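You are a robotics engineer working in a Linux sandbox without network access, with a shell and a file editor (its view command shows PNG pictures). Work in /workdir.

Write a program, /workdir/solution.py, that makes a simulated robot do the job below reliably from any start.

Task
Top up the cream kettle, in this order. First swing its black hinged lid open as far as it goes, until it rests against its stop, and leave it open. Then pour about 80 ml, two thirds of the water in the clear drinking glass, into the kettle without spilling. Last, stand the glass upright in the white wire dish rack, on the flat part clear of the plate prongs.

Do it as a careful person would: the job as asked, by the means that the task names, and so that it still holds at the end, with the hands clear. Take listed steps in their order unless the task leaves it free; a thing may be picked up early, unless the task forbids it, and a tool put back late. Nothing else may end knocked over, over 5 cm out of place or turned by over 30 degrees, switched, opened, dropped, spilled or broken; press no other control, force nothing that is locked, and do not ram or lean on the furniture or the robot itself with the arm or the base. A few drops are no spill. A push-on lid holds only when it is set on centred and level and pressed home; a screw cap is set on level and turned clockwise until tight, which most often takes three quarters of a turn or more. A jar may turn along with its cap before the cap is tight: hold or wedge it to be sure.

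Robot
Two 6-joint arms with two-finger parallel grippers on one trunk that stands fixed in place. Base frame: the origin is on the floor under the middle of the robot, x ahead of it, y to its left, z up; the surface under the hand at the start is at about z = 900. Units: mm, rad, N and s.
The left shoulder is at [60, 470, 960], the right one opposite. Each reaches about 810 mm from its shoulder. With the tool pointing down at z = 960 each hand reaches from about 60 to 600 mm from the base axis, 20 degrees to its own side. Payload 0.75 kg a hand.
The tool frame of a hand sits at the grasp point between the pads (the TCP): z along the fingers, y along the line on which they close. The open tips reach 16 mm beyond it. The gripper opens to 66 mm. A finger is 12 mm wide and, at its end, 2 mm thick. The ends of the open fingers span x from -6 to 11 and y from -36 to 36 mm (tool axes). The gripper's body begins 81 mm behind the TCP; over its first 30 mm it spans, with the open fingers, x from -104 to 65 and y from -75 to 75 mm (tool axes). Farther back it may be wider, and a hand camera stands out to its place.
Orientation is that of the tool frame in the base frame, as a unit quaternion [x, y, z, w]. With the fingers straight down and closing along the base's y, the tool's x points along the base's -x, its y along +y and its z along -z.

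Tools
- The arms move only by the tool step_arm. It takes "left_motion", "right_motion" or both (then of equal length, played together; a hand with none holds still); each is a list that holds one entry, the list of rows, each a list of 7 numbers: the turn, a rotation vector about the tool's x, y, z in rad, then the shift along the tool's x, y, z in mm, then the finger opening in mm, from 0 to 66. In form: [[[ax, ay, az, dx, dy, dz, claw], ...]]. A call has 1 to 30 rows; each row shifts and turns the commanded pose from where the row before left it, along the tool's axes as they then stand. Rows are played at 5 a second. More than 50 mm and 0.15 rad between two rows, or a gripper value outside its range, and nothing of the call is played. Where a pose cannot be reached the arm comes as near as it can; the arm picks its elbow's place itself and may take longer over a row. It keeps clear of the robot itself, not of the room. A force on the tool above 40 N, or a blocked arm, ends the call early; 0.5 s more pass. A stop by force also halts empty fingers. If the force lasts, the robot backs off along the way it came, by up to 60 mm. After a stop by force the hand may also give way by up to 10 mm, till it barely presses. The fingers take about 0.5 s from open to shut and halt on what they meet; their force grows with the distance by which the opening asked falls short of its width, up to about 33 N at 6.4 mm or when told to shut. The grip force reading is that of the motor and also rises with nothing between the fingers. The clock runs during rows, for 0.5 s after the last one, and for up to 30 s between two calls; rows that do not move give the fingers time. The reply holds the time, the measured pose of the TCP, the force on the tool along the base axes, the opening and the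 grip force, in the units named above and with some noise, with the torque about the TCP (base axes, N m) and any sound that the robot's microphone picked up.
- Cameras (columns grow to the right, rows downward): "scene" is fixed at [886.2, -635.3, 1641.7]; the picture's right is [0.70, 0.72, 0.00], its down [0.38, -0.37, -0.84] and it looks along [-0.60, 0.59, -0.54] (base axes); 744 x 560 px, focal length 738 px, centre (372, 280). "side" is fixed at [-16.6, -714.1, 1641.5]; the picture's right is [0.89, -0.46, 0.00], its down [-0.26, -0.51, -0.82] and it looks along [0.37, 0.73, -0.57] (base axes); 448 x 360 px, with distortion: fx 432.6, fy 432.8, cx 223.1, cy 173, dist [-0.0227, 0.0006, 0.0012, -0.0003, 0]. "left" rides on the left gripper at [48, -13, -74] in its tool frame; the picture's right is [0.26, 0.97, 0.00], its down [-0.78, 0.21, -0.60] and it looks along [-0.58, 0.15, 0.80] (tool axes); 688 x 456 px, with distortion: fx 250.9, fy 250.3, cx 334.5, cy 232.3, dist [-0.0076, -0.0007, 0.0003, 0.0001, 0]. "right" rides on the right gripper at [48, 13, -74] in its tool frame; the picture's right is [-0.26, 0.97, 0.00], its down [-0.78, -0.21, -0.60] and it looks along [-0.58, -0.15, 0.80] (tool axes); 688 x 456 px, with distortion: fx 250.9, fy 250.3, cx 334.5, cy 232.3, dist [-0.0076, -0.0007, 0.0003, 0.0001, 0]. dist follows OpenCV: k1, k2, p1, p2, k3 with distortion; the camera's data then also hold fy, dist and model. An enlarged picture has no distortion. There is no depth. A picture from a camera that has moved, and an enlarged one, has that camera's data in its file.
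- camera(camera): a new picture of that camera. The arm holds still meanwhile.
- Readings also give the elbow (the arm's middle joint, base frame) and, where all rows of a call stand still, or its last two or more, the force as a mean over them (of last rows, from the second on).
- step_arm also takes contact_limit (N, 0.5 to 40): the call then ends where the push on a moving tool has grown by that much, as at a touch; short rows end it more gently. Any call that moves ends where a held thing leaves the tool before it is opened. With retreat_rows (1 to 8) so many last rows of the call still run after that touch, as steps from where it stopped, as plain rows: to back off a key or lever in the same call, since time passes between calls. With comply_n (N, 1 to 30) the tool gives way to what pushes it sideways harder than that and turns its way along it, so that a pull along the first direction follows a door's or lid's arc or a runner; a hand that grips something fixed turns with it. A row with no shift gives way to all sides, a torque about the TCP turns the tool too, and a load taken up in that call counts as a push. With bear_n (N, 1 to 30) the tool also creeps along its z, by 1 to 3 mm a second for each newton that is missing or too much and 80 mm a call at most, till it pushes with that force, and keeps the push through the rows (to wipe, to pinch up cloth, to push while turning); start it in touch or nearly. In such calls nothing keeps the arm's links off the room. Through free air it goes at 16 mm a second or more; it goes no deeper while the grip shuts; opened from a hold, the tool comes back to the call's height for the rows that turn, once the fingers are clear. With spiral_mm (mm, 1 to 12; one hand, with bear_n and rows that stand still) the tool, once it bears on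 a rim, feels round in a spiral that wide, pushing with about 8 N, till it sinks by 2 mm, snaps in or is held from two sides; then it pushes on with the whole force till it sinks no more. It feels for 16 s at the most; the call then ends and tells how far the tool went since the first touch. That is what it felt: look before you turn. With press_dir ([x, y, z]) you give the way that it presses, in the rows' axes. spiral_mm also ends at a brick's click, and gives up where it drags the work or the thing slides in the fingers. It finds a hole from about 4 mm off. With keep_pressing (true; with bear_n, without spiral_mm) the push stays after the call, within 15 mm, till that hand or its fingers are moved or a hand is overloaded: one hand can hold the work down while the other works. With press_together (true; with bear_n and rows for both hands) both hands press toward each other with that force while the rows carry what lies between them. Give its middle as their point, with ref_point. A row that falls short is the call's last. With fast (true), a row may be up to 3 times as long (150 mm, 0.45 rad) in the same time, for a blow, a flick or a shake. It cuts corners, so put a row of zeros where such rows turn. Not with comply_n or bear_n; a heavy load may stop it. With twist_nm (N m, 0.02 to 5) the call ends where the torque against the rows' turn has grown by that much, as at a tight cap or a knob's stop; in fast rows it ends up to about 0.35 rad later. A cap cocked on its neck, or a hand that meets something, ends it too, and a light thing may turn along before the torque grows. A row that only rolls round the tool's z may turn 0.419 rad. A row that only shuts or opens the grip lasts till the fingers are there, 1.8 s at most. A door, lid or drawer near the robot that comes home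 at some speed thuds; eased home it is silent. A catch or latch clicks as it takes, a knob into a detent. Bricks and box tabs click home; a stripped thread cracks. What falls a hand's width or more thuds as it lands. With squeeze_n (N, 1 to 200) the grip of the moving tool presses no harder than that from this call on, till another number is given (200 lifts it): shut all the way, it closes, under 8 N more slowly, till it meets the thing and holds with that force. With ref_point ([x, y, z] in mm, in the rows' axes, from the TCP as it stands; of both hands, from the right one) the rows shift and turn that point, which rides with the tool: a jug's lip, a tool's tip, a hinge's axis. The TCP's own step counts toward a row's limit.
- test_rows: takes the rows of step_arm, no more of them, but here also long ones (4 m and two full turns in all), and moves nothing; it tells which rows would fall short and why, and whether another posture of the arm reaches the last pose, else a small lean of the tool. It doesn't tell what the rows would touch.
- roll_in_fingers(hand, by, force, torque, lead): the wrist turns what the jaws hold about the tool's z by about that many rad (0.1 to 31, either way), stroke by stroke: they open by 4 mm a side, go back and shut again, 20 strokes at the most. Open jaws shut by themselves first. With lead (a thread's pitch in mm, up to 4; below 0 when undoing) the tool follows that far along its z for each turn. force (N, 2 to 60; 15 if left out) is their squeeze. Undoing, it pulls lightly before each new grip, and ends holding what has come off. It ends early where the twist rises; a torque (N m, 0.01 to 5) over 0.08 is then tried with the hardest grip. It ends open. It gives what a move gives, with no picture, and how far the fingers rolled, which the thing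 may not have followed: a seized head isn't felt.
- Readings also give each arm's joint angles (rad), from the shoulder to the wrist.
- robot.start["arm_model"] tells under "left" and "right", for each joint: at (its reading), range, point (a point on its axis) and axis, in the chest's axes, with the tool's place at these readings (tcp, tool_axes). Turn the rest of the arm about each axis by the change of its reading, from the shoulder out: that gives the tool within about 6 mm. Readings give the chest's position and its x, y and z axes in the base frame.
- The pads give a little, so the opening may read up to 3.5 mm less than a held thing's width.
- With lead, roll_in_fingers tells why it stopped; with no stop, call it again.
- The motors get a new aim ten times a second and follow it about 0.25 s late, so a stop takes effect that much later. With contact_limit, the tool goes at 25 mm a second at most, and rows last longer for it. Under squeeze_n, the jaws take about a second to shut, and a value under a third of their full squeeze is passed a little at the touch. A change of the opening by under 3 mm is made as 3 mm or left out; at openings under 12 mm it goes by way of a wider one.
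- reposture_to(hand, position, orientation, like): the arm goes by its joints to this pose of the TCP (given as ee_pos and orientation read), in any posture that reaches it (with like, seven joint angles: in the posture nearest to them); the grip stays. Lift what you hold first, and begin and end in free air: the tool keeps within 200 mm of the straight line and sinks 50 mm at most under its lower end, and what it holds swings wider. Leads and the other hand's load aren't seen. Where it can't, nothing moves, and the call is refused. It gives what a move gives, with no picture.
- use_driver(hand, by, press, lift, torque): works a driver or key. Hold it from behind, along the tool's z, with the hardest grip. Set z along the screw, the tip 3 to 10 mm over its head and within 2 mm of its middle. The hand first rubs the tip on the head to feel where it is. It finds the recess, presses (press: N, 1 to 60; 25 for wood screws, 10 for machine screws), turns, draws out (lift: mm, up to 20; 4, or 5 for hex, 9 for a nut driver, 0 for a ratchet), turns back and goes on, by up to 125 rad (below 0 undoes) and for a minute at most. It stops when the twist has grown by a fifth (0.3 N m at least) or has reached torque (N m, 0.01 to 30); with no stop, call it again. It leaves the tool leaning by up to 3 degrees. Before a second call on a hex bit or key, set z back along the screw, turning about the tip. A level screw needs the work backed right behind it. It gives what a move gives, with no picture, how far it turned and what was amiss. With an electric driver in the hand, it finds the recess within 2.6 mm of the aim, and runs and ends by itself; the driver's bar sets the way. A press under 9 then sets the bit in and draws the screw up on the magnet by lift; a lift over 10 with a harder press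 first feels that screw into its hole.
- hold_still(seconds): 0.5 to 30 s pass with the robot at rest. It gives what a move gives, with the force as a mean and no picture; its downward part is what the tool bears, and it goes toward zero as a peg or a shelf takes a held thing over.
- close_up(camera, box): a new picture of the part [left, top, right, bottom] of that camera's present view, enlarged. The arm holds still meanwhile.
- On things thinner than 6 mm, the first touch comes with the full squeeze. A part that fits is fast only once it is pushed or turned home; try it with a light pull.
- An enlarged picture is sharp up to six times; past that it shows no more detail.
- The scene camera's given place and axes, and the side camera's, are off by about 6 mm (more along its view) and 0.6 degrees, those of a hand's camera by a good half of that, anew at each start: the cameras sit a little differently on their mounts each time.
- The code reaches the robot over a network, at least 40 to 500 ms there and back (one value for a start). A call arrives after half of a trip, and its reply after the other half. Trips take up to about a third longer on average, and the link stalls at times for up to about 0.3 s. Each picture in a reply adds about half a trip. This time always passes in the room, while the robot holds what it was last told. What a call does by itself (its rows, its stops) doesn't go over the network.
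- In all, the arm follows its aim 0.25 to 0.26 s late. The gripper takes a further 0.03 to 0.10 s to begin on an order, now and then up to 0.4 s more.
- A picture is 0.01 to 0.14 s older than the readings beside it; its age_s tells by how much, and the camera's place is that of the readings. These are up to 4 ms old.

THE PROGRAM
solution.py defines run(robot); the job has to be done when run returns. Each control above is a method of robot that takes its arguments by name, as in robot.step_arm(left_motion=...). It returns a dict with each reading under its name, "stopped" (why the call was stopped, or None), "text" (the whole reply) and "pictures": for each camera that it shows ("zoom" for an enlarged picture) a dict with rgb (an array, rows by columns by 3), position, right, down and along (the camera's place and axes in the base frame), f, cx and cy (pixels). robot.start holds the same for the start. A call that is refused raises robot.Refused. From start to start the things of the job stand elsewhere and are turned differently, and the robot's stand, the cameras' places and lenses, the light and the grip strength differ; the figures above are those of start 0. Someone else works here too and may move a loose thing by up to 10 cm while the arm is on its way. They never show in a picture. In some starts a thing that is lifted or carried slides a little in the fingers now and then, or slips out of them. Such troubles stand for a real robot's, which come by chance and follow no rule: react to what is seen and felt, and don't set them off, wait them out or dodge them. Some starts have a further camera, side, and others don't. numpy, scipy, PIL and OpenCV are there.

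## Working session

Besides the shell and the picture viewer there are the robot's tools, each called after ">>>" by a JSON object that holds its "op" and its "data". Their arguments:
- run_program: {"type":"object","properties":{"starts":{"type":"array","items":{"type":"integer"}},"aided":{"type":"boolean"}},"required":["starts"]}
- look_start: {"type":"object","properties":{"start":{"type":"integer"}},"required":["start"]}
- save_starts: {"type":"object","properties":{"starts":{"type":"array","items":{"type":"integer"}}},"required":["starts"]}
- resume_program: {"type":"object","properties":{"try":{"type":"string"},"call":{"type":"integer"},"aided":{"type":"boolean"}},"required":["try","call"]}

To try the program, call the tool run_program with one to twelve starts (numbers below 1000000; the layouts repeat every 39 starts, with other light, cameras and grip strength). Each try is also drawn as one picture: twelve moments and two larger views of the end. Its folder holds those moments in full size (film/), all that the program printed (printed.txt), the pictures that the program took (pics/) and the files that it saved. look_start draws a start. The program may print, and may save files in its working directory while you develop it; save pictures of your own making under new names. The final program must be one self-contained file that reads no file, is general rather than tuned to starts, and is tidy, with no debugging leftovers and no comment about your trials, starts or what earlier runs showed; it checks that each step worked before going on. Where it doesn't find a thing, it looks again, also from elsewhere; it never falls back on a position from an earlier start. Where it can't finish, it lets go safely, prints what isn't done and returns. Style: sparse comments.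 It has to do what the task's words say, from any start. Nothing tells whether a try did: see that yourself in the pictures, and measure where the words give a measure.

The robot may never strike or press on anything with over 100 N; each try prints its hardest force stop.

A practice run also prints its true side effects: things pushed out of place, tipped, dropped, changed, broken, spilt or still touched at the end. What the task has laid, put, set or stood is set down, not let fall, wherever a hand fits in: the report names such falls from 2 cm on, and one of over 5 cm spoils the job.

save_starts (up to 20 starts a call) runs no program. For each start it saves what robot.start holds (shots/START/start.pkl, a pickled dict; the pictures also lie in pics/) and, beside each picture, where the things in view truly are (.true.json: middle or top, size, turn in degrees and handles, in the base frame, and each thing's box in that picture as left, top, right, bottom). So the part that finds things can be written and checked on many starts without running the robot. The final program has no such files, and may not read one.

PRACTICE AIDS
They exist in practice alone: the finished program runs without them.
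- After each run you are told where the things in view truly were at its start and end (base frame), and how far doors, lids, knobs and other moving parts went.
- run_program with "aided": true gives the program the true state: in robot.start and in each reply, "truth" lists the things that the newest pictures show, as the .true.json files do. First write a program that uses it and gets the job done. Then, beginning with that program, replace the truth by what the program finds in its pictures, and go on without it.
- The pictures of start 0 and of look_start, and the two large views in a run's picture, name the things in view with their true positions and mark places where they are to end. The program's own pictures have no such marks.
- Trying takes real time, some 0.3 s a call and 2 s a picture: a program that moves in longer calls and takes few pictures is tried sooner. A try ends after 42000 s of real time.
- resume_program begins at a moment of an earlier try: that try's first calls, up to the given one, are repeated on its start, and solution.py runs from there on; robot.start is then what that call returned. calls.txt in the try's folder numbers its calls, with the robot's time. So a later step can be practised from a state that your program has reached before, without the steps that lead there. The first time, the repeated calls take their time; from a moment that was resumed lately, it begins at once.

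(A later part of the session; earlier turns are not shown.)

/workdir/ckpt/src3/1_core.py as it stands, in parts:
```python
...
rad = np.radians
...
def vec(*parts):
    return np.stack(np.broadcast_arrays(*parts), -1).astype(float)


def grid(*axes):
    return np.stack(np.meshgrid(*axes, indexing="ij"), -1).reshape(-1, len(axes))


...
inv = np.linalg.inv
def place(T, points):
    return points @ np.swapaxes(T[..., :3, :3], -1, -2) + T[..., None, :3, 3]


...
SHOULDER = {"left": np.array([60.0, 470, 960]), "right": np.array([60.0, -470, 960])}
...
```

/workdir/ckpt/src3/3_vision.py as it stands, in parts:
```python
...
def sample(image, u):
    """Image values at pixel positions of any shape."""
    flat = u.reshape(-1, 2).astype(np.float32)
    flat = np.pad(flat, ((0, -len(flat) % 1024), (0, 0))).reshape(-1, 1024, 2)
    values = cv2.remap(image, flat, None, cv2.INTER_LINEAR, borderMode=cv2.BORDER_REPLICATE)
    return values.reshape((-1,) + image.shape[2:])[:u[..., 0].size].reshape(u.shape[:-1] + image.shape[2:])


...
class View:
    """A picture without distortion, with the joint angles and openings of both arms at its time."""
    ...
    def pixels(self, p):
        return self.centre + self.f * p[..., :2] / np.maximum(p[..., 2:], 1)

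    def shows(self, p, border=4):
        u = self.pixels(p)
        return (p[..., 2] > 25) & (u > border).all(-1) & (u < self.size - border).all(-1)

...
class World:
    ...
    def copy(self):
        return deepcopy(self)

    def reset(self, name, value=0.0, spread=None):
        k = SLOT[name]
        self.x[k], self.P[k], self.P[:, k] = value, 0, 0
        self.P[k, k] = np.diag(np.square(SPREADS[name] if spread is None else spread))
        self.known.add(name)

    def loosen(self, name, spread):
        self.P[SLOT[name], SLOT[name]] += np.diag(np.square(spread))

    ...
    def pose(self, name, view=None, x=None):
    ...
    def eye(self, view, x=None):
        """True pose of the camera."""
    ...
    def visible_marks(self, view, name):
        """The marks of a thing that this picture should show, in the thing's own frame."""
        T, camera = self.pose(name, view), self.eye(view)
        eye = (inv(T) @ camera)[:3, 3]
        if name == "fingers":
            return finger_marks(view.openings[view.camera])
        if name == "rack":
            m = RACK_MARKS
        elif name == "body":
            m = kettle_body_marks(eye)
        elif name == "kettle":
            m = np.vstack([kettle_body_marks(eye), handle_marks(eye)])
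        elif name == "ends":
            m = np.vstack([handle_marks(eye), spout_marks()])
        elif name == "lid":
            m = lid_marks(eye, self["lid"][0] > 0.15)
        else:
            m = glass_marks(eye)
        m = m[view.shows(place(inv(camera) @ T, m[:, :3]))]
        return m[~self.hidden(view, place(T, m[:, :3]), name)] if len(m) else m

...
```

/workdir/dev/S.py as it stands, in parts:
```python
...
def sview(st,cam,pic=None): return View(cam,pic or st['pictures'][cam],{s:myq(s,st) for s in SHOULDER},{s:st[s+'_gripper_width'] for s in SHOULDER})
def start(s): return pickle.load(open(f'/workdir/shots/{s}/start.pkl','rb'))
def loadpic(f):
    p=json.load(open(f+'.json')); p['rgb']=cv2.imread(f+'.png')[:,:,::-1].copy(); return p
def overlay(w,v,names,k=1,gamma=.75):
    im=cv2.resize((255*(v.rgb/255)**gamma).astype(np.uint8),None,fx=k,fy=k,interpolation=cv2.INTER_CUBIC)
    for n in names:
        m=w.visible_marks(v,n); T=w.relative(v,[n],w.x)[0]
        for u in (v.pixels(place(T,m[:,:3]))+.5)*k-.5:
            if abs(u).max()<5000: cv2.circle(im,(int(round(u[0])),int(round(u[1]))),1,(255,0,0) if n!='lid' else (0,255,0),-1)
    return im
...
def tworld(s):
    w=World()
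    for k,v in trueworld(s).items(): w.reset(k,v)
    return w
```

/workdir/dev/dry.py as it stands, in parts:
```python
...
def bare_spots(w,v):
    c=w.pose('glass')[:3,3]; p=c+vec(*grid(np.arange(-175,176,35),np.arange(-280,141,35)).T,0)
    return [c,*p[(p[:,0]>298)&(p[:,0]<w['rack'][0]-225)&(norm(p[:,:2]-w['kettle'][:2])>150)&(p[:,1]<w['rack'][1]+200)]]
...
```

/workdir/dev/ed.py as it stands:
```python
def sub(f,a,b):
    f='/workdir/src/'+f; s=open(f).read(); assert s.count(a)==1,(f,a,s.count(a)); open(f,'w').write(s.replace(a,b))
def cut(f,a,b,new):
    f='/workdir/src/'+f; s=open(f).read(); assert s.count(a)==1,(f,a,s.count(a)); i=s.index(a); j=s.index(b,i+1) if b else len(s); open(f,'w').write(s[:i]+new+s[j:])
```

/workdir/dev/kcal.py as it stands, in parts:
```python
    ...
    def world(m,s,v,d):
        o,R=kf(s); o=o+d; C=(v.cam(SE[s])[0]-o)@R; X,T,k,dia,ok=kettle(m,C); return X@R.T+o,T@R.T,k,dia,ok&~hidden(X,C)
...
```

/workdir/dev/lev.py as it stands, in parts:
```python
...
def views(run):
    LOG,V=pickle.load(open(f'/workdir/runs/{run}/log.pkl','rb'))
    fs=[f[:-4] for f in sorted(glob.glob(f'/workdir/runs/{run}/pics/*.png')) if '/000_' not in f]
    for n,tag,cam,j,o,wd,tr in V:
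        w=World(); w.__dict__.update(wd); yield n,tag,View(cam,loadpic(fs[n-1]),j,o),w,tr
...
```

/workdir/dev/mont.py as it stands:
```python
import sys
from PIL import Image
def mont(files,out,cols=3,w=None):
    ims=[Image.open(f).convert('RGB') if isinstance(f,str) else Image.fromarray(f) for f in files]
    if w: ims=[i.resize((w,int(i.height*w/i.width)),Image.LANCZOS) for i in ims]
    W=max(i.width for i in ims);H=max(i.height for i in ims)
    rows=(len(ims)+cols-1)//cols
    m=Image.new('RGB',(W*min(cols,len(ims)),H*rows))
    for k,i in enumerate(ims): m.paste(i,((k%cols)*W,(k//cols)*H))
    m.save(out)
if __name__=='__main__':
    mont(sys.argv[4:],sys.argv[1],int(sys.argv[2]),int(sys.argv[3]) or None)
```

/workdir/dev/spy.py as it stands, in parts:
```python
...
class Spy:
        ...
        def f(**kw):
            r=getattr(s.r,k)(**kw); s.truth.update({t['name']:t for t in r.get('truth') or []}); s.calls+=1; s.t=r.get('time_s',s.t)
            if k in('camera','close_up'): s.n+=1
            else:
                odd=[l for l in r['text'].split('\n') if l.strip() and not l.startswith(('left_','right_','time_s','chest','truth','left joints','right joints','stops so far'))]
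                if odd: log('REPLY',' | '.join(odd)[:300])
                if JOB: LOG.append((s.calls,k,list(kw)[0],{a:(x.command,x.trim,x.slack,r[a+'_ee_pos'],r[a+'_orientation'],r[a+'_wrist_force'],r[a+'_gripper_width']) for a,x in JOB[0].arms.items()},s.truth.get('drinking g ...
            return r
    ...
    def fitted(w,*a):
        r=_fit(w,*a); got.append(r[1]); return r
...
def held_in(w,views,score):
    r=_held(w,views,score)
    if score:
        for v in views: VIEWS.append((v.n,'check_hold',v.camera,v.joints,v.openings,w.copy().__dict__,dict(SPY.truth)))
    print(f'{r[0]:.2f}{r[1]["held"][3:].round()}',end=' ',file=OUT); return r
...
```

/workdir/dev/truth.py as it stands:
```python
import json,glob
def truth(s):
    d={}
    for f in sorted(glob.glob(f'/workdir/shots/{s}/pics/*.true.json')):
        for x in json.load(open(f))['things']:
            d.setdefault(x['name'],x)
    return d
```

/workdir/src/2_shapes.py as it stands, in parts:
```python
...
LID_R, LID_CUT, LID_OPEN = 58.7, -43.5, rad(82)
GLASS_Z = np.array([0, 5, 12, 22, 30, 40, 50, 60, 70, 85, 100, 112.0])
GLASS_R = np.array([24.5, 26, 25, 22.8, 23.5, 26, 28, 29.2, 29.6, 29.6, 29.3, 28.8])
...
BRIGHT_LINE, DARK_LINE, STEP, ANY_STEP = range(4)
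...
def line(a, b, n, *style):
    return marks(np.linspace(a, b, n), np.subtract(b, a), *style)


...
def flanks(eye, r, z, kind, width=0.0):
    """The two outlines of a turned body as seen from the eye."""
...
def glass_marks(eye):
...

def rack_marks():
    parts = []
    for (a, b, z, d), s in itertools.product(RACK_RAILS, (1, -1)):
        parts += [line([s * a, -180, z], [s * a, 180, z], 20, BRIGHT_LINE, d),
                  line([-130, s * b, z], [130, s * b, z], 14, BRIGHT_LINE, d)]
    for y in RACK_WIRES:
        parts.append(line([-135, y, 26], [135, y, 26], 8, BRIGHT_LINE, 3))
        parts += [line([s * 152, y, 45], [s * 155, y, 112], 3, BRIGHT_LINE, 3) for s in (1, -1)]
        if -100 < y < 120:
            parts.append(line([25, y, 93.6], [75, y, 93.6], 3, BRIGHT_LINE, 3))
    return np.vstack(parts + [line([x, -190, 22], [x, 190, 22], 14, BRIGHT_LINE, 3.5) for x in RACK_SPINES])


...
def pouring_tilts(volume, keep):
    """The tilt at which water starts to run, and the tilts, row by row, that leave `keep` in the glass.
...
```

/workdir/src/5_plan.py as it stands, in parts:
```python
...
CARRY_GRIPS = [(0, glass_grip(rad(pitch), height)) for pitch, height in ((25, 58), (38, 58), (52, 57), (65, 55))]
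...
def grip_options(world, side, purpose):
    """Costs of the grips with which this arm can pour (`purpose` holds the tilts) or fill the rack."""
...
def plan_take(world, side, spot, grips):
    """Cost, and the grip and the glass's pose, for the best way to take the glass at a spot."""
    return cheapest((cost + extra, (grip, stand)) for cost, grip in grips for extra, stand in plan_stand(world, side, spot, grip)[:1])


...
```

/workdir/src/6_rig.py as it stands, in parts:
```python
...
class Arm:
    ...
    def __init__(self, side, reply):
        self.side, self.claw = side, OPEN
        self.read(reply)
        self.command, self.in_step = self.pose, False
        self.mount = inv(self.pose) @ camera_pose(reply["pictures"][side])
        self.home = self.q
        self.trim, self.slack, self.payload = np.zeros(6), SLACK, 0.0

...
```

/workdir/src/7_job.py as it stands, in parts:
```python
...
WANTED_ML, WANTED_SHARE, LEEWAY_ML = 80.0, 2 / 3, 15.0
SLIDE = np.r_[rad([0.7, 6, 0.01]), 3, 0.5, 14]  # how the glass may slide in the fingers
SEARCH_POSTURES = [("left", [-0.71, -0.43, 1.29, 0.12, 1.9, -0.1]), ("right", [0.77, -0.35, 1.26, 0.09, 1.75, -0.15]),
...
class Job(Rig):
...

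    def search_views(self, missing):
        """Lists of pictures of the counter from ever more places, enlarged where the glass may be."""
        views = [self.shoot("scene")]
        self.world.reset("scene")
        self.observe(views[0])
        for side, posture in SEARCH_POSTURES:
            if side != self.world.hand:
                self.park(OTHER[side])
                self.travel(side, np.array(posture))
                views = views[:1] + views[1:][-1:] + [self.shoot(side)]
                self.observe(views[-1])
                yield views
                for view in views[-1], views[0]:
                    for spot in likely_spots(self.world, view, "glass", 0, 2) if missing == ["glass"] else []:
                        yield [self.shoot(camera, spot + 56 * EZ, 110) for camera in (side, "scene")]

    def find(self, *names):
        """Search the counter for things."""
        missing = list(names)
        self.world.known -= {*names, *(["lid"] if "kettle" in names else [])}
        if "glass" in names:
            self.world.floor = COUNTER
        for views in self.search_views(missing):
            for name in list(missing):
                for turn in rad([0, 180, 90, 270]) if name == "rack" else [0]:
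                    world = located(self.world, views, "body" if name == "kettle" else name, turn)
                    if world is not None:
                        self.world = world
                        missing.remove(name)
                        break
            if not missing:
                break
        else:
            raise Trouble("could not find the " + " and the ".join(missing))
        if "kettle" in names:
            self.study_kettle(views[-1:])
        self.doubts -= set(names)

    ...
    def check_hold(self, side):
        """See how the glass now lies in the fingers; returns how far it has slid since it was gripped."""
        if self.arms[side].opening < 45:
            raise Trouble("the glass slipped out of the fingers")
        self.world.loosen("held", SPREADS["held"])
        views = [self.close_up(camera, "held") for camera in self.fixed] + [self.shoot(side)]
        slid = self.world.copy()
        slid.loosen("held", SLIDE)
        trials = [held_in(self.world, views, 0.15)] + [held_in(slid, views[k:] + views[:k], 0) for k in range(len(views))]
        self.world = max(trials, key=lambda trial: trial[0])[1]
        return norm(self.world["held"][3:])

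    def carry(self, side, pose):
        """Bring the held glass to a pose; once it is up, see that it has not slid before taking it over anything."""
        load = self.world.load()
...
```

```bash
cd /workdir/dev && cat > t7.py <<'E'
from lev import *
import os
def cases(run):
    vs=[x for x in views(run) if x[1]=='check_hold']; groups=[]
    for n,tag,v,w,tr in vs:
        if v.camera=='scene': groups.append([n,[],w,tr])
        groups[-1][1].append(v)
    return groups
if __name__=='__main__':
  for run in sys.argv[1:]:
    for n,vs,w,tr in cases(run):
        t=tr['drinking glass']['tilt']
        if not 33<t<50: continue
        o=[]
        def tilt(r): return np.degrees(np.arccos((r.pose('held',vs[-1]))[2,2]))
        o.append(f'prior {tilt(w)-t:.1f}')
        for extra in (0,5):
            w2=w.copy(); w2.loosen('held',np.r_[rad([extra*.3,extra,0]),0,0,0])
            s,r=held_in(w2,vs,0); o.append(f'| {tilt(r)-t:5.1f} s{s:.2f} r{np.degrees(r["held"][1]):.1f}')
        for v in vs:
            r,sh=w2.fitted(v,['held']); o.append(f'{v.camera} {tilt(r)-t:.1f} ({sh.get("held",0):.2f} n{len(w2.visible_marks(v,"held"))})')
        print(run,n,t,*o,flush=True)
E
(python t7.py 018_start{1,10,11,13,14,15,16,17,19,20,28} > /tmp/a.txt & python t7.py 020_start{10,17,18,20,22,24,25,26,27,29,30} > /tmp/b.txt; wait; cat /tmp/a.txt /tmp/b.txt)
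```

```text
018_start1 41 39 prior 1.9 |   1.4 s1.80 r-1.6 |   1.0 s1.84 r-1.7 scene 1.1 (0.85 n39) side 1.5 (0.72 n64) left 1.7 (0.35 n80)
018_start10 36 42 prior 0.3 |  -0.0 s1.68 r-3.5 |  -0.1 s1.66 r-3.5 scene -0.1 (0.65 n25) side -0.1 (0.70 n134) left -0.6 (0.41 n95)
018_start11 36 42 prior 0.4 |  -0.2 s1.81 r0.2 |  -0.2 s1.71 r0.9 scene -1.6 (0.64 n83) side -0.5 (0.63 n105) left -0.1 (0.50 n86)
018_start13 37 42 prior 0.8 |   0.4 s1.47 r-1.1 |   0.2 s1.39 r-1.8 scene 0.1 (0.64 n140) side 1.3 (0.67 n147) left -1.8 (0.30 n98)
018_start14 33 42 prior 0.1 |  -0.4 s1.18 r-2.9 |  -0.8 s1.37 r-0.3 scene -0.6 (0.58 n134) side 0.2 (0.62 n137) left 1.1 (0.25 n124)
018_start15 35 42 prior 0.9 |   0.4 s1.78 r-5.0 |   1.1 s1.75 r-3.6 scene 1.3 (0.63 n127) side 1.7 (0.63 n106) left -1.2 (0.64 n91)
018_start16 43 43 prior -0.3 |  -0.2 s1.53 r0.8 |  -1.2 s1.53 r-0.6 scene -1.4 (0.60 n136) side -0.6 (0.64 n118) left 1.0 (0.40 n101)
018_start17 35 43 prior -0.7 |  -0.3 s1.54 r0.4 |  -0.2 s1.65 r1.2 scene 0.6 (0.73 n104) side -1.4 (0.58 n138) left 3.1 (0.42 n125)
018_start19 39 44 prior -1.8 |  -2.0 s1.88 r-9.5 |  -1.8 s1.99 r-10.2 scene -0.7 (0.75 n39) side -1.9 (0.80 n46) right -1.8 (0.49 n119)
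018_start20 34 38 prior 4.9 |   5.2 s1.02 r-5.3 |  -1.0 s1.63 r-7.4 scene -1.1 (0.73 n136) side 0.9 (0.65 n135) left 4.6 (0.42 n97)
018_start28 36 44 prior -1.6 |  -1.2 s1.74 r-1.1 |  -1.1 s1.77 r-1.0 scene -0.2 (0.83 n34) side -1.4 (0.59 n136) left -2.0 (0.31 n97)
020_start10 39 41 prior 0.4 |   0.3 s1.80 r-2.0 |   0.3 s1.80 r-2.0 scene -0.4 (0.67 n17) side 0.1 (0.66 n138) left 1.7 (0.51 n96)
020_start17 40 42 prior -0.3 |  -0.6 s1.61 r-0.3 |   0.0 s1.60 r-2.7 scene -0.1 (0.63 n107) side -0.6 (0.70 n141) left -0.3 (0.36 n127)
020_start18 38 43 prior -0.5 |  -0.4 s1.63 r-0.2 |  -0.4 s1.60 r-0.2 scene -0.5 (0.64 n133) side -0.4 (0.67 n137) left 0.8 (0.36 n102)
020_start20 37 41 prior 1.2 |  -0.0 s1.59 r0.0 |  -1.2 s1.58 r3.4 scene -1.3 (0.72 n137) side 1.0 (0.61 n138) left 0.3 (0.43 n120)
020_start22 36 43 prior 0.3 |  -0.5 s1.81 r-0.3 |  -0.8 s1.82 r-0.0 scene -0.8 (0.75 n93) side 0.6 (0.58 n125) left -1.4 (0.48 n112)
020_start24 37 42 prior 0.6 |   0.6 s1.63 r0.4 |   0.3 s1.63 r0.3 scene 0.1 (0.69 n53) side 2.4 (0.58 n136) left 1.1 (0.41 n106)
020_start25 39 43 prior -0.5 |  -0.4 s1.72 r-0.4 |  -0.3 s1.73 r-0.4 scene -0.3 (0.61 n133) side -0.5 (0.87 n51) left 0.0 (0.25 n95)
020_start26 41 43 prior -0.3 |  -1.4 s1.59 r-0.3 |  -2.1 s1.60 r-0.9 scene -2.1 (0.72 n103) side -2.5 (0.51 n130) left 1.4 (0.53 n97)
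020_start27 40 43 prior -0.4 |  -2.2 s1.36 r-1.9 |  -1.3 s1.49 r0.0 scene -1.4 (0.60 n139) side -0.8 (0.66 n75) left 0.3 (0.42 n127)
020_start29 37 45 prior -2.9 |  -3.4 s1.64 r-3.6 |  -3.4 s1.63 r-3.7 scene -3.4 (0.75 n110) side -0.7 (0.59 n132) left -1.9 (0.49 n115)
020_start30 51 43 prior -0.7 |   0.1 s1.67 r3.3 |   0.3 s1.76 r3.5 scene 0.3 (0.65 n136) side -1.4 (0.76 n53) left 0.5 (0.51 n92)
020_start30 88 41 prior 0.6 |   0.6 s1.77 r-0.3 |   0.6 s1.77 r-0.3 scene 0.5 (0.64 n135) side -1.0 (0.77 n58) left 0.9 (0.45 n93)
```

```bash
cd /workdir/dev && cat > t8.py <<'E'
from t7 import *
ims=[]
for n,vs,w,tr in cases(sys.argv[1]):
    if n!=int(sys.argv[2]): continue
    w.loosen('held',np.r_[rad([1.5,5,0]),0,0,0]); s,r=held_in(w,vs,0); print(tr['drinking glass'],r['held'],r.pose('held',vs[0])[:3,2])
    for v in vs:
        im=overlay(r,v,['held'],1,1); ims.append(cv2.resize(im,(int(im.shape[1]*500/im.shape[0]),500)))
mont(ims,'/workdir/dev/v.png',3)
E
python t8.py 020_start29 37
```

```text
{'name': 'drinking glass', 'centre': [403.0, 3.0, 1128.0], 'size': [59.0, 58.0, 112.0], 'yaw': -65.0, 'tilt': 45, 'foot_top_z': [1067.0, 1189.0]} [ 0.   -0.07  0.   -3.17 -0.75  2.25] [-0.6  -0.28  0.75]
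```

View /workdir/dev/v.png

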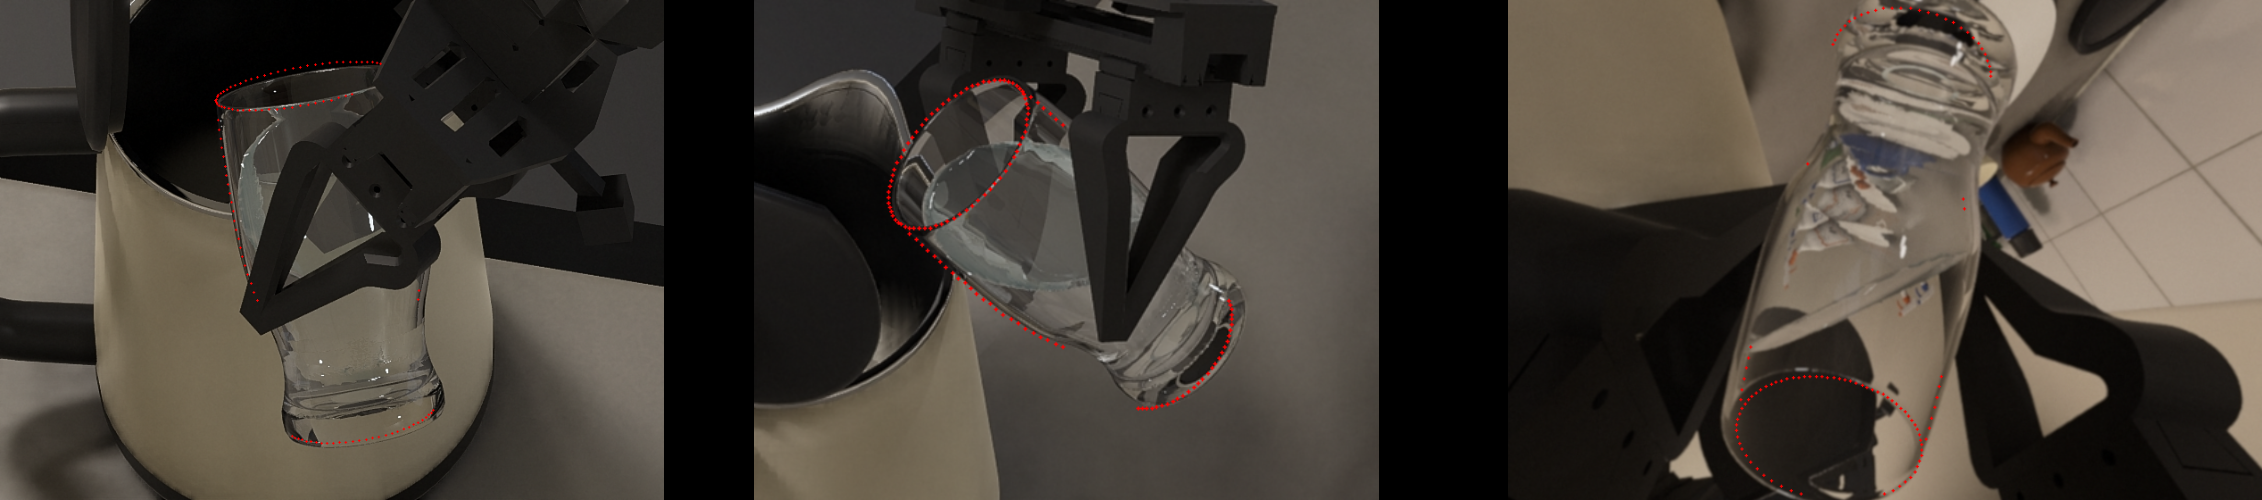

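```bash
cd /workdir/dev && cat > t9.py <<'E'
from t7 import *
import S
gm0=S.glass_marks
def variant(kind,dr,zs):
    def gm(eye):
        z=np.array(zs,float); r=np.interp(z,GLASS_Z,GLASS_R)+dr
        return np.vstack([gm0(eye),flanks(eye,r,z,kind,1.2 if kind==DARK_LINE else 0)])
    return gm
Z=np.arange(3,35,1.5)
VAR={'base':gm0,'dark':variant(DARK_LINE,-.6,Z),'dark+':variant(DARK_LINE,0.2,Z),'step':variant(ANY_STEP,0.3,Z),'step+':variant(ANY_STEP,1,Z)}
if __name__=='__main__':
  for run in sys.argv[1:]:
    for n,vs,w,tr in cases(run):
        t=tr['drinking glass']['tilt']
        if not 33<t<50: continue
        def tilt(r): return np.degrees(np.arccos((r.pose('held',vs[-1]))[2,2]))
        o=[]
        for name,gm in VAR.items():
            S.glass_marks=gm
            w2=w.copy(); w2.loosen('held',np.r_[rad([1,4,0]),0,0,0])
            s,r=max((held_in(w2,vs[k:]+vs[:k],0) for k in range(len(vs))),key=lambda x:x[0]); o.append(f'| {tilt(r)-t:5.1f} s{s:.2f}')
        print(run.ljust(12),*o,flush=True)
E
(python t9.py 018_start{1,10,11,13,14,15,16,17,19,20,28} > /tmp/a.txt & python t9.py 020_start{10,17,18,20,22,24,25,26,27,29,30} > /tmp/b.txt; wait; cat /tmp/a.txt /tmp/b.txt | tee /tmp/c.txt; awk '{for(i=0;i<5;i++){e=$(3+3*i);s[i]+=e*e;m[i]+=e};n++}END{for(i=0;i<5;i++)print m[i]/n,sqrt(s[i]/n)}' /tmp/c.txt)
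```

```text
018_start1   |   0.6 s1.83 |   0.4 s1.99 |   0.5 s1.78 |   0.3 s2.08 |   0.4 s1.91
018_start10  |   0.2 s1.73 |  -0.0 s1.72 |  -0.0 s1.77 |   0.1 s1.92 |   0.0 s1.80
018_start11  |  -0.2 s1.82 |   0.7 s1.70 |  -0.4 s1.65 |  -0.3 s1.87 |  -0.4 s1.74
018_start13  |   1.1 s1.54 |  -0.6 s1.44 |  -0.4 s1.36 |  -0.4 s1.62 |  -0.6 s1.52
018_start14  |  -1.5 s1.38 |   0.6 s1.33 |   0.1 s1.25 |   0.0 s1.51 |   1.0 s1.43
018_start15  |  -0.8 s1.85 |   0.3 s1.68 |  -0.8 s1.65 |  -0.6 s1.85 |   1.3 s1.67
018_start16  |  -1.2 s1.55 |  -0.6 s1.55 |  -0.8 s1.54 |  -0.9 s1.67 |  -0.7 s1.56
018_start17  |  -0.2 s1.65 |  -0.8 s1.55 |   3.0 s1.47 |  -0.7 s1.67 |   0.9 s1.64
018_start19  |  -1.9 s1.98 |  -0.7 s1.76 |  -0.7 s1.76 |  -0.8 s2.03 |  -0.4 s1.85
018_start20  |  -0.0 s1.75 |   1.0 s1.54 |   1.2 s1.45 |   1.0 s1.68 |   1.3 s1.57
018_start28  |  -0.5 s1.78 |  -0.8 s1.71 |   0.3 s1.75 |  -0.2 s1.95 |  -0.1 s1.83
020_start10  |   0.4 s1.84 |   0.5 s1.80 |   1.1 s1.76 |   0.6 s1.87 |   1.2 s1.85
020_start17  |  -0.1 s1.63 |   0.0 s1.44 |   0.4 s1.48 |  -0.0 s1.68 |  -0.2 s1.59
020_start18  |  -0.5 s1.63 |  -0.4 s1.61 |   0.2 s1.49 |  -0.2 s1.81 |  -0.2 s1.68
020_start20  |   0.9 s1.61 |   0.4 s1.56 |  -0.9 s1.48 |   0.3 s1.67 |   0.8 s1.51
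020_start22  |  -1.0 s1.83 |   0.9 s1.72 |  -0.4 s1.73 |  -0.5 s1.88 |  -0.6 s1.82
020_start24  |   0.3 s1.63 |   1.4 s1.70 |   1.1 s1.64 |   0.2 s1.85 |   0.2 s1.70
020_start25  |  -0.3 s1.73 |  -0.5 s1.78 |  -0.1 s1.83 |   0.0 s1.95 |  -1.3 s1.83
020_start26  |  -1.8 s1.60 |  -0.4 s1.56 |  -0.4 s1.48 |  -0.3 s1.68 |  -0.3 s1.61
020_start27  |  -1.2 s1.54 |  -0.5 s1.60 |  -0.3 s1.64 |  -0.4 s1.76 |  -0.4 s1.65
020_start29  |  -2.5 s1.71 |  -1.3 s1.48 |  -0.1 s1.58 |   0.1 s1.71 |  -0.5 s1.58
020_start30  |   0.4 s1.87 |   0.6 s1.65 |  -0.1 s1.64 |   0.3 s1.87 |   0.3 s1.78
020_start30  |   0.8 s1.80 |   0.6 s1.57 |   0.0 s1.58 |   0.6 s1.90 |   0.6 s1.77
-0.391304 1.02193
0.0347826 0.691564
0.108696 0.853382
-0.0782609 0.474571
0.1 0.714143
```

```bash
cd /workdir/dev && cat > e1.py <<'E'
from ed import *
sub('2_shapes.py','''def rack_marks():''','''def foot_marks(eye):
    z = np.arange(3, 35, 1.5)
    return flanks(eye, np.interp(z, GLASS_Z, GLASS_R) + 0.3, z, ANY_STEP)


def rack_marks():''')
sub('3_vision.py','''        else:
            m = glass_marks(eye)
''','''        elif name == "held":
            m = np.vstack([glass_marks(eye), foot_marks(eye)])
        else:
            m = glass_marks(eye)
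''')
E
python e1.py; cat > t9.py <<'E'
from t7 import *
for run in sys.argv[1:]:
    for n,vs,w,tr in cases(run):
        g=tr['drinking glass']; t=g['tilt']
        def err(r):
            T=r.pose('held',vs[-1]); return np.degrees(np.arccos(T[2,2]))-t, (T@[0,0,56,1])[2]-g['centre'][2]
        slid=w.copy(); slid.loosen('held',SLIDE); tn=w.copy(); tn.loosen('held',np.r_[rad([1,4,0]),0,0,0])
        A=held_in(w,vs,.15); B=[held_in(slid,vs[k:]+vs[:k],0) for k in range(len(vs))]; C=[held_in(tn,vs[k:]+vs[:k],.12) for k in range(len(vs))]
        o=[]
        for tri in ([A]+B,C+B,[A]+C+B):
            s,r=max(tri,key=lambda x:x[0]); o.append('| %5.1f %5.1f'%err(r))
        print(run.ljust(12),n,t,*o,f'{s:.2f}',flush=True)
E
(python t9.py 018_start{1,10,14,15,19,20} > /tmp/a.txt & python t9.py 020_start{10,26,27,29,30} > /tmp/b.txt; wait; cat /tmp/a.txt /tmp/b.txt > /tmp/c.txt; awk '{for(i=0;i<3;i++){e=$(5+3*i);s[i]+=e*e;z=$(6+3*i);m[i]+=z*z};n++}END{for(i=0;i<3;i++)print n,sqrt(s[i]/n),sqrt(m[i]/n)}' /tmp/c.txt; awk '{b=0;for(i=0;i<3;i++){if($(5+3*i)^2>2.3||$(6+3*i)^2>20)b=1}; if(b)print}' /tmp/c.txt)
```

```text
109 0.829447 2.47188
109 0.965981 2.42969
109 0.590754 2.51301
018_start1   71 1 |  -0.1  -0.9 |   7.9  -5.4 |  -0.1  -0.9 1.24
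018_start10  40 0 |   2.0   0.6 |   0.3  -0.4 |   0.3  -0.4 1.76
018_start14  25 0 |   1.0   7.5 |   0.3   0.5 |   1.0   7.5 1.81
018_start14  37 2 |  -0.1   5.3 |  -0.1   5.5 |  -0.1   5.3 1.88
018_start14  41 0 |   1.0   8.5 |   1.0   8.5 |   1.0   8.5 1.72
018_start15  30 7 |  -2.0   5.3 |  -0.3   5.0 |  -0.3   5.0 1.80
018_start15  35 42 |   2.1  -0.3 |  -0.6   0.2 |  -0.6   0.2 1.97
018_start20  25 0 |   1.6  -0.2 |   1.7  -0.1 |   1.6  -0.2 1.97
018_start20  30 8 |  -0.7   8.2 |  -2.2   7.7 |  -2.2   7.7 1.76
018_start20  34 38 |   1.7   1.4 |   1.0   0.9 |   1.0   0.9 1.80
018_start20  42 2 |  -1.7  -0.6 |  -1.0  -0.3 |  -1.0  -0.3 1.98
020_start26  76 14 |  -0.1   4.7 |  -0.1   4.7 |  -0.1   4.7 2.19
020_start26  80 1 |   0.0   4.6 |   0.1   4.5 |   0.0   4.6 2.13
020_start27  33 0 |   0.0   7.9 |   0.4   8.0 |   0.0   7.9 1.95
020_start27  36 1 |  -0.5   7.5 |  -0.7   7.6 |  -0.5   7.5 1.89
020_start27  51 0 |   0.7   4.4 |   0.4   7.9 |   0.4   7.9 1.84
020_start29  33 4 |  -2.9   3.6 |  -0.9   4.7 |  -0.9   4.7 1.79
020_start29  37 45 |  -2.7   0.4 |   0.1   1.2 |   0.1   1.2 1.83
020_start30  99 2 |  -1.8   0.2 |  -0.2   0.2 |  -0.2   0.2 1.91
020_start30  120 14 |   1.9  -2.1 |  -0.6  -0.4 |  -0.6  -0.4 1.95
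020_start30  124 2 |  -0.7   5.1 |  -1.0  -0.0 |  -0.7   5.1 2.24
```

```bash
cd /workdir/dev && cat > e1.py <<'E'
from ed import *
sub('7_job.py','''        slid = self.world.copy()
        slid.loosen("held", SLIDE)
        trials = [held_in(self.world, views, 0.15)] + [held_in(slid, views[k:] + views[:k], 0) for k in range(len(views))]
''','''        trials = [held_in(self.world, views, 0.15)]
        for spread, bonus in ((PIVOT, 0.12), (SLIDE, 0)):
            loose = self.world.copy()
            loose.loosen("held", spread)
            trials += [held_in(loose, views[k:] + views[:k], bonus) for k in range(len(views))]
''')
sub('7_job.py','''SLIDE = np.r_[rad([0.7, 6, 0.01]), 3, 0.5, 14]  # how the glass may slide in the fingers''',
'''PIVOT, SLIDE = np.r_[rad([1, 4, 0]), 0, 0, 0], np.r_[rad([0.7, 6, 0]), 3, 0.5, 14]  # how the glass may move in the fingers''')
E
python e1.py; sed -i 's/    if score:$/    if score==0.15:/; s/^    print(f.{r\[0\]:.2f}{r\[1\]\["held"\].*; return r$/    return r/' spy.py; grep -n "def held_in" -A5 spy.py; grep -h "bare_spots" ../runs/020_*/log.txt | awk '{print $5 $6}' | tr '\n' ' ' | sed 's/cpu//g; s/->//g'; echo; grep -E "see .* inspect_glass" ../runs/020_start31/log.txt | head -3
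cat > t10.py <<'E'
from lev import *
run=sys.argv[1]; want=int(sys.argv[2]); V=list(views(run))
fs=[f[:-4] for f in sorted(glob.glob(f'/workdir/runs/{run}/pics/*.png')) if '/000_' not in f]
n,tag,v,w,tr=[x for x in V if x[0]==want][0]; w=[x for x in V if x[0]==want+2][0][3]
sv=View('scene',loadpic(fs[want+2]),v.joints,v.openings)
sp=np.array(bare_spots(w,[v,sv])); c=w.pose('glass')[:3,3]; al=c+vec(*grid(np.arange(-175,176,35),np.arange(-280,141,35)).T,0); ims=[]
for u in (v,sv):
    im=u.rgb.copy()
    for P,col in ((al,(255,0,0)),(sp,(0,255,0))):
        for p in u.pixels(place(inv(w.eye(u)),P)):
            if abs(p).max()<3000: cv2.circle(im,(int(p[0]),int(p[1])),2,col,-1)
    ims.append(im)
mont(ims,'/workdir/dev/v.png',2)
E
python t10.py 020_start31 $(grep -E "see .* inspect_glass" ../runs/020_start31/log.txt | head -1 | sed -E 's/.*see ([0-9]+).*/\1/')
```

```text
63:def held_in(w,views,score):
64-    r=_held(w,views,score)
65-    if score==0.15:
66-        for v in views: VIEWS.append((v.n,'check_hold',v.camera,v.joints,v.openings,w.copy().__dict__,dict(SPY.truth)))
67-    return r
68-_settle=Rig.settle
9 9 14 13 7 6 7 7 6 6 6 6 4 4 4 4 17 17 16 16 15 15 16 16 10 9 8 9 20 20 20 21 2 2 2 3 14 13 14 14 3 2 3 2 2 2 2 3 1 1 2 1 
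[ 61  129]   see 15 left inspect_glass rack 0.72 kettle 0.57 glass 0.45 fingers 0.80
[ 63  129]   see 16 left* inspect_glass glass 0.51
[ 63  129]   see 17 scene* inspect_glass glass 0.54
```

View /workdir/dev/v.png

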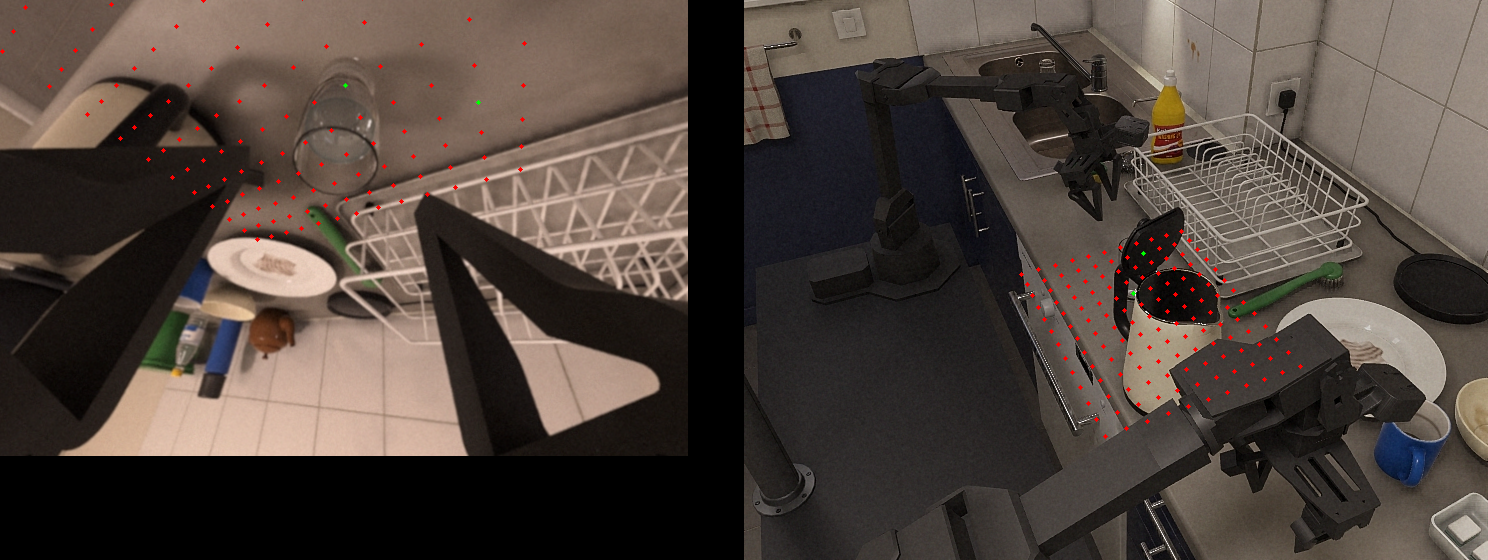

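```bash
cd /workdir/dev && cat > t11.py <<'E'
from S import *
for s in map(int,sys.argv[1:]):
    w=tworld(s); w.reset('lid',LID_OPEN); m=pouring_tilts(120,40); g=grip_options(w,'right',m); c=w.pose('glass')[:3,3]
    mover=plan_take(w,'left',c,CARRY_GRIPS)[1][0]
    print(s,'K',w['kettle'],'G',c[:2],'R',w['rack'][:2],'left pour',[round(x) for x,_ in grip_options(w,'left',m)])
    ys=np.arange(-20,260,25); print('     ',*[f'{y:4d}' for y in ys])
    for x in np.arange(w['rack'][0]-400,w['rack'][0]-200,25):
        o=[]
        for y in ys:
            p=np.array([x,y,900.]); a=plan_take(w,'right',p,g)[0]
            if a<np.inf: a+=plan_take(w,'left',p,[(0,mover)])[0]
            o.append('   .' if a==np.inf else f'{a:4.0f}')
        print(f'{x:5.0f}',*o)
E
(python t11.py 31 6 10 > /tmp/a.txt & python t11.py 23 34 35 > /tmp/b.txt; wait; cat /tmp/a.txt /tmp/b.txt)
```

```text
31 K [ 392.93 -103.85    1.88] G [431. 127.] R [728. 260.] left pour []
       -20    5   30   55   80  105  130  155  180  205  230  255
  328    .    .    .  109   34   21   21   23   28   39   63    .
  353    .    .    .    .   71   31   27   28   32   47   80    .
  378    .    .    .    .    .   52   48   41   42   70    .    .
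  403    .    .    .    .    .    .  100   73   80    .    .    .
  428    .    .    .    .    .    .    .    .    .    .    .    .
  453    .    .    .    .    .    .    .    .    .    .    .    .
  478    .    .    .    .    .    .    .    .    .    .    .    .
  503    .    .    .    .    .    .    .    .    .    .    .    .
6 K [360.42 -29.97   1.71] G [299. 315.] R [678. 310.] left pour [41, 51]
       -20    5   30   55   80  105  130  155  180  205  230  255
  278    .    .    .    .   53   30   22   20   22   30   45   75
  303    .    .    .    .    .    .   89   35   29   36   55    .
  328    .    .    .    .    .    .    .    .   60   74  102    .
  353    .    .    .    .    .    .    .    .    .    .    .    .
  378    .    .    .    .    .    .    .    .    .    .    .    .
  403    .    .    .    .    .    .    .    .    .    .    .    .
  428    .    .    .    .    .    .    .    .    .    .    .    .
  453    .    .    .    .    .    .    .    .    .    .    .    .
10 K [361.58 -91.97   1.43] G [467. 189.] R [678. 310.] left pour [35, 46, 73]
       -20    5   30   55   80  105  130  155  180  205  230  255
  278    .   48   18   16   16   17   18   19   22   30   45   75
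  303    .    .   48   18   17   17   18   20   24   33   51    .
  328    .    .    .   53   26   19   19   21   27   38   62    .
  353    .    .    .    .   93   26   20   24   31   46   79    .
  378    .    .    .    .    .   61   33   39   41   58    .    .
  403    .    .    .    .    .    .   73   80   75    .    .    .
  428    .    .    .    .    .    .    .    .    .    .    .    .
  453    .    .    .    .    .    .    .    .    .    .    .    .
23 K [ 345.12 -124.78    1.95] G [442. 344.] R [678. 260.] left pour []
       -20    5   30   55   80  105  130  155  180  205  230  255
  278    .    .    .   40   18   17   18   19   23   30   45   75
  303    .    .    .   65   24   20   20   21   25   33   52    .
  328    .    .    .  104   36   30   25   25   29   38   62    .
  353    .    .    .    .   67   49   33   31   40   53   79    .
  378    .    .    .    .    .   70   48   47   57   84    .    .
  403    .    .    .    .    .    .   80   79    .    .    .    .
  428    .    .    .    .    .    .    .    .    .    .    .    .
  453    .    .  107    .    .    .    .    .    .    .    .    .
34 K [365.47 -40.96   1.73] G [310. 246.] R [678. 260.] left pour [52, 66]
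       -20    5   30   55   80  105  130  155  180  205  230  255
  278    .    .    .   61   29   21   19   19   22   30   44   75
  303    .    .    .    .    .   84   49   26   25   33   51    .
  328    .    .    .    .    .    .    .   61   41   61   84    .
  353    .    .    .    .    .    .    .    .    .    .    .    .
  378    .    .    .    .    .    .    .    .    .    .    .    .
  403    .    .    .    .    .    .    .    .    .    .    .    .
  428    .    .    .    .    .    .    .    .    .    .    .    .
  453    .    .    .    .    .    .    .    .    .    .    .    .
35 K [322.95 -72.     1.55] G [334. 198.] R [678. 310.] left pour [37, 49, 86]
       -20    5   30   55   80  105  130  155  180  205  230  255
  278    .    .    .    .   58   30   20   19   22   30   45   75
  303    .    .    .    .    .   85   31   23   28   33   51    .
  328    .    .    .    .    .    .   72   40   50   50   81    .
  353    .    .    .    .    .    .    .    .    .    .    .    .
  378    .    .    .    .    .    .    .    .    .    .    .    .
  403    .    .    .    .    .    .    .    .    .    .    .    .
  428    .    .    .    .    .    .    .    .    .    .    .    .
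  453    .    .    .    .  107    .    .    .    .    .    .    .
```

```bash
cd /workdir/dev && cat > t12.py <<'E'
from lev import *
def gather(run):
    V=list(views(run)); fs=[f[:-4] for f in sorted(glob.glob(f'/workdir/runs/{run}/pics/*.png')) if '/000_' not in f]
    k=[i for i,x in enumerate(V) if x[1]=='inspect_glass' and i+2<len(V) and V[i+2][2].camera=='scene' and V[i+1][1]=='inspect_glass'][0]
    n,_,v,_,_=V[k]; w=V[k+2][3]; st=start(int(run.split('start')[1])%39)
    first=[sview(st,c,loadpic(f'/workdir/runs/{run}/pics/000_{c}')) for c in ('scene','side') if c in st['pictures']]
    seen={}; 
    for x in V[:k]:
        if x[1] in('search_views','study_kettle') and x[2].camera in SHOULDER: seen[x[0]]=x[2]
    return w,first+list(seen.values())+[v]
if __name__=='__main__':
  rows=[]
  for run in sys.argv[1:]:
    w,vs=gather(run); xs,ys=np.arange(600,150,-2.),np.arange(450,-200,-2.); P=vec(*grid(xs,ys).T,900); ims=[]
    for v in vs[:8]:
        p=place(inv(w.eye(v)),P); im=(sample(v.rgb,v.pixels(p))*v.shows(p)[:,None]).reshape(len(xs),len(ys),3).copy()
        im=(255*(im/255)**.7).astype(np.uint8)
        for x in (250,300): cv2.line(im,(0,(600-x)//2),(20,(600-x)//2),(255,0,0))
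        cv2.putText(im,v.camera,(5,15),0,.5,(0,255,0)); ims.append(im)
    rows+=ims+[0*ims[0]]*(8-len(ims))
  mont(rows,'/workdir/dev/v.png',4)
E
python t12.py 020_start31 020_start18 020_start29
```

```text
(no output)
```

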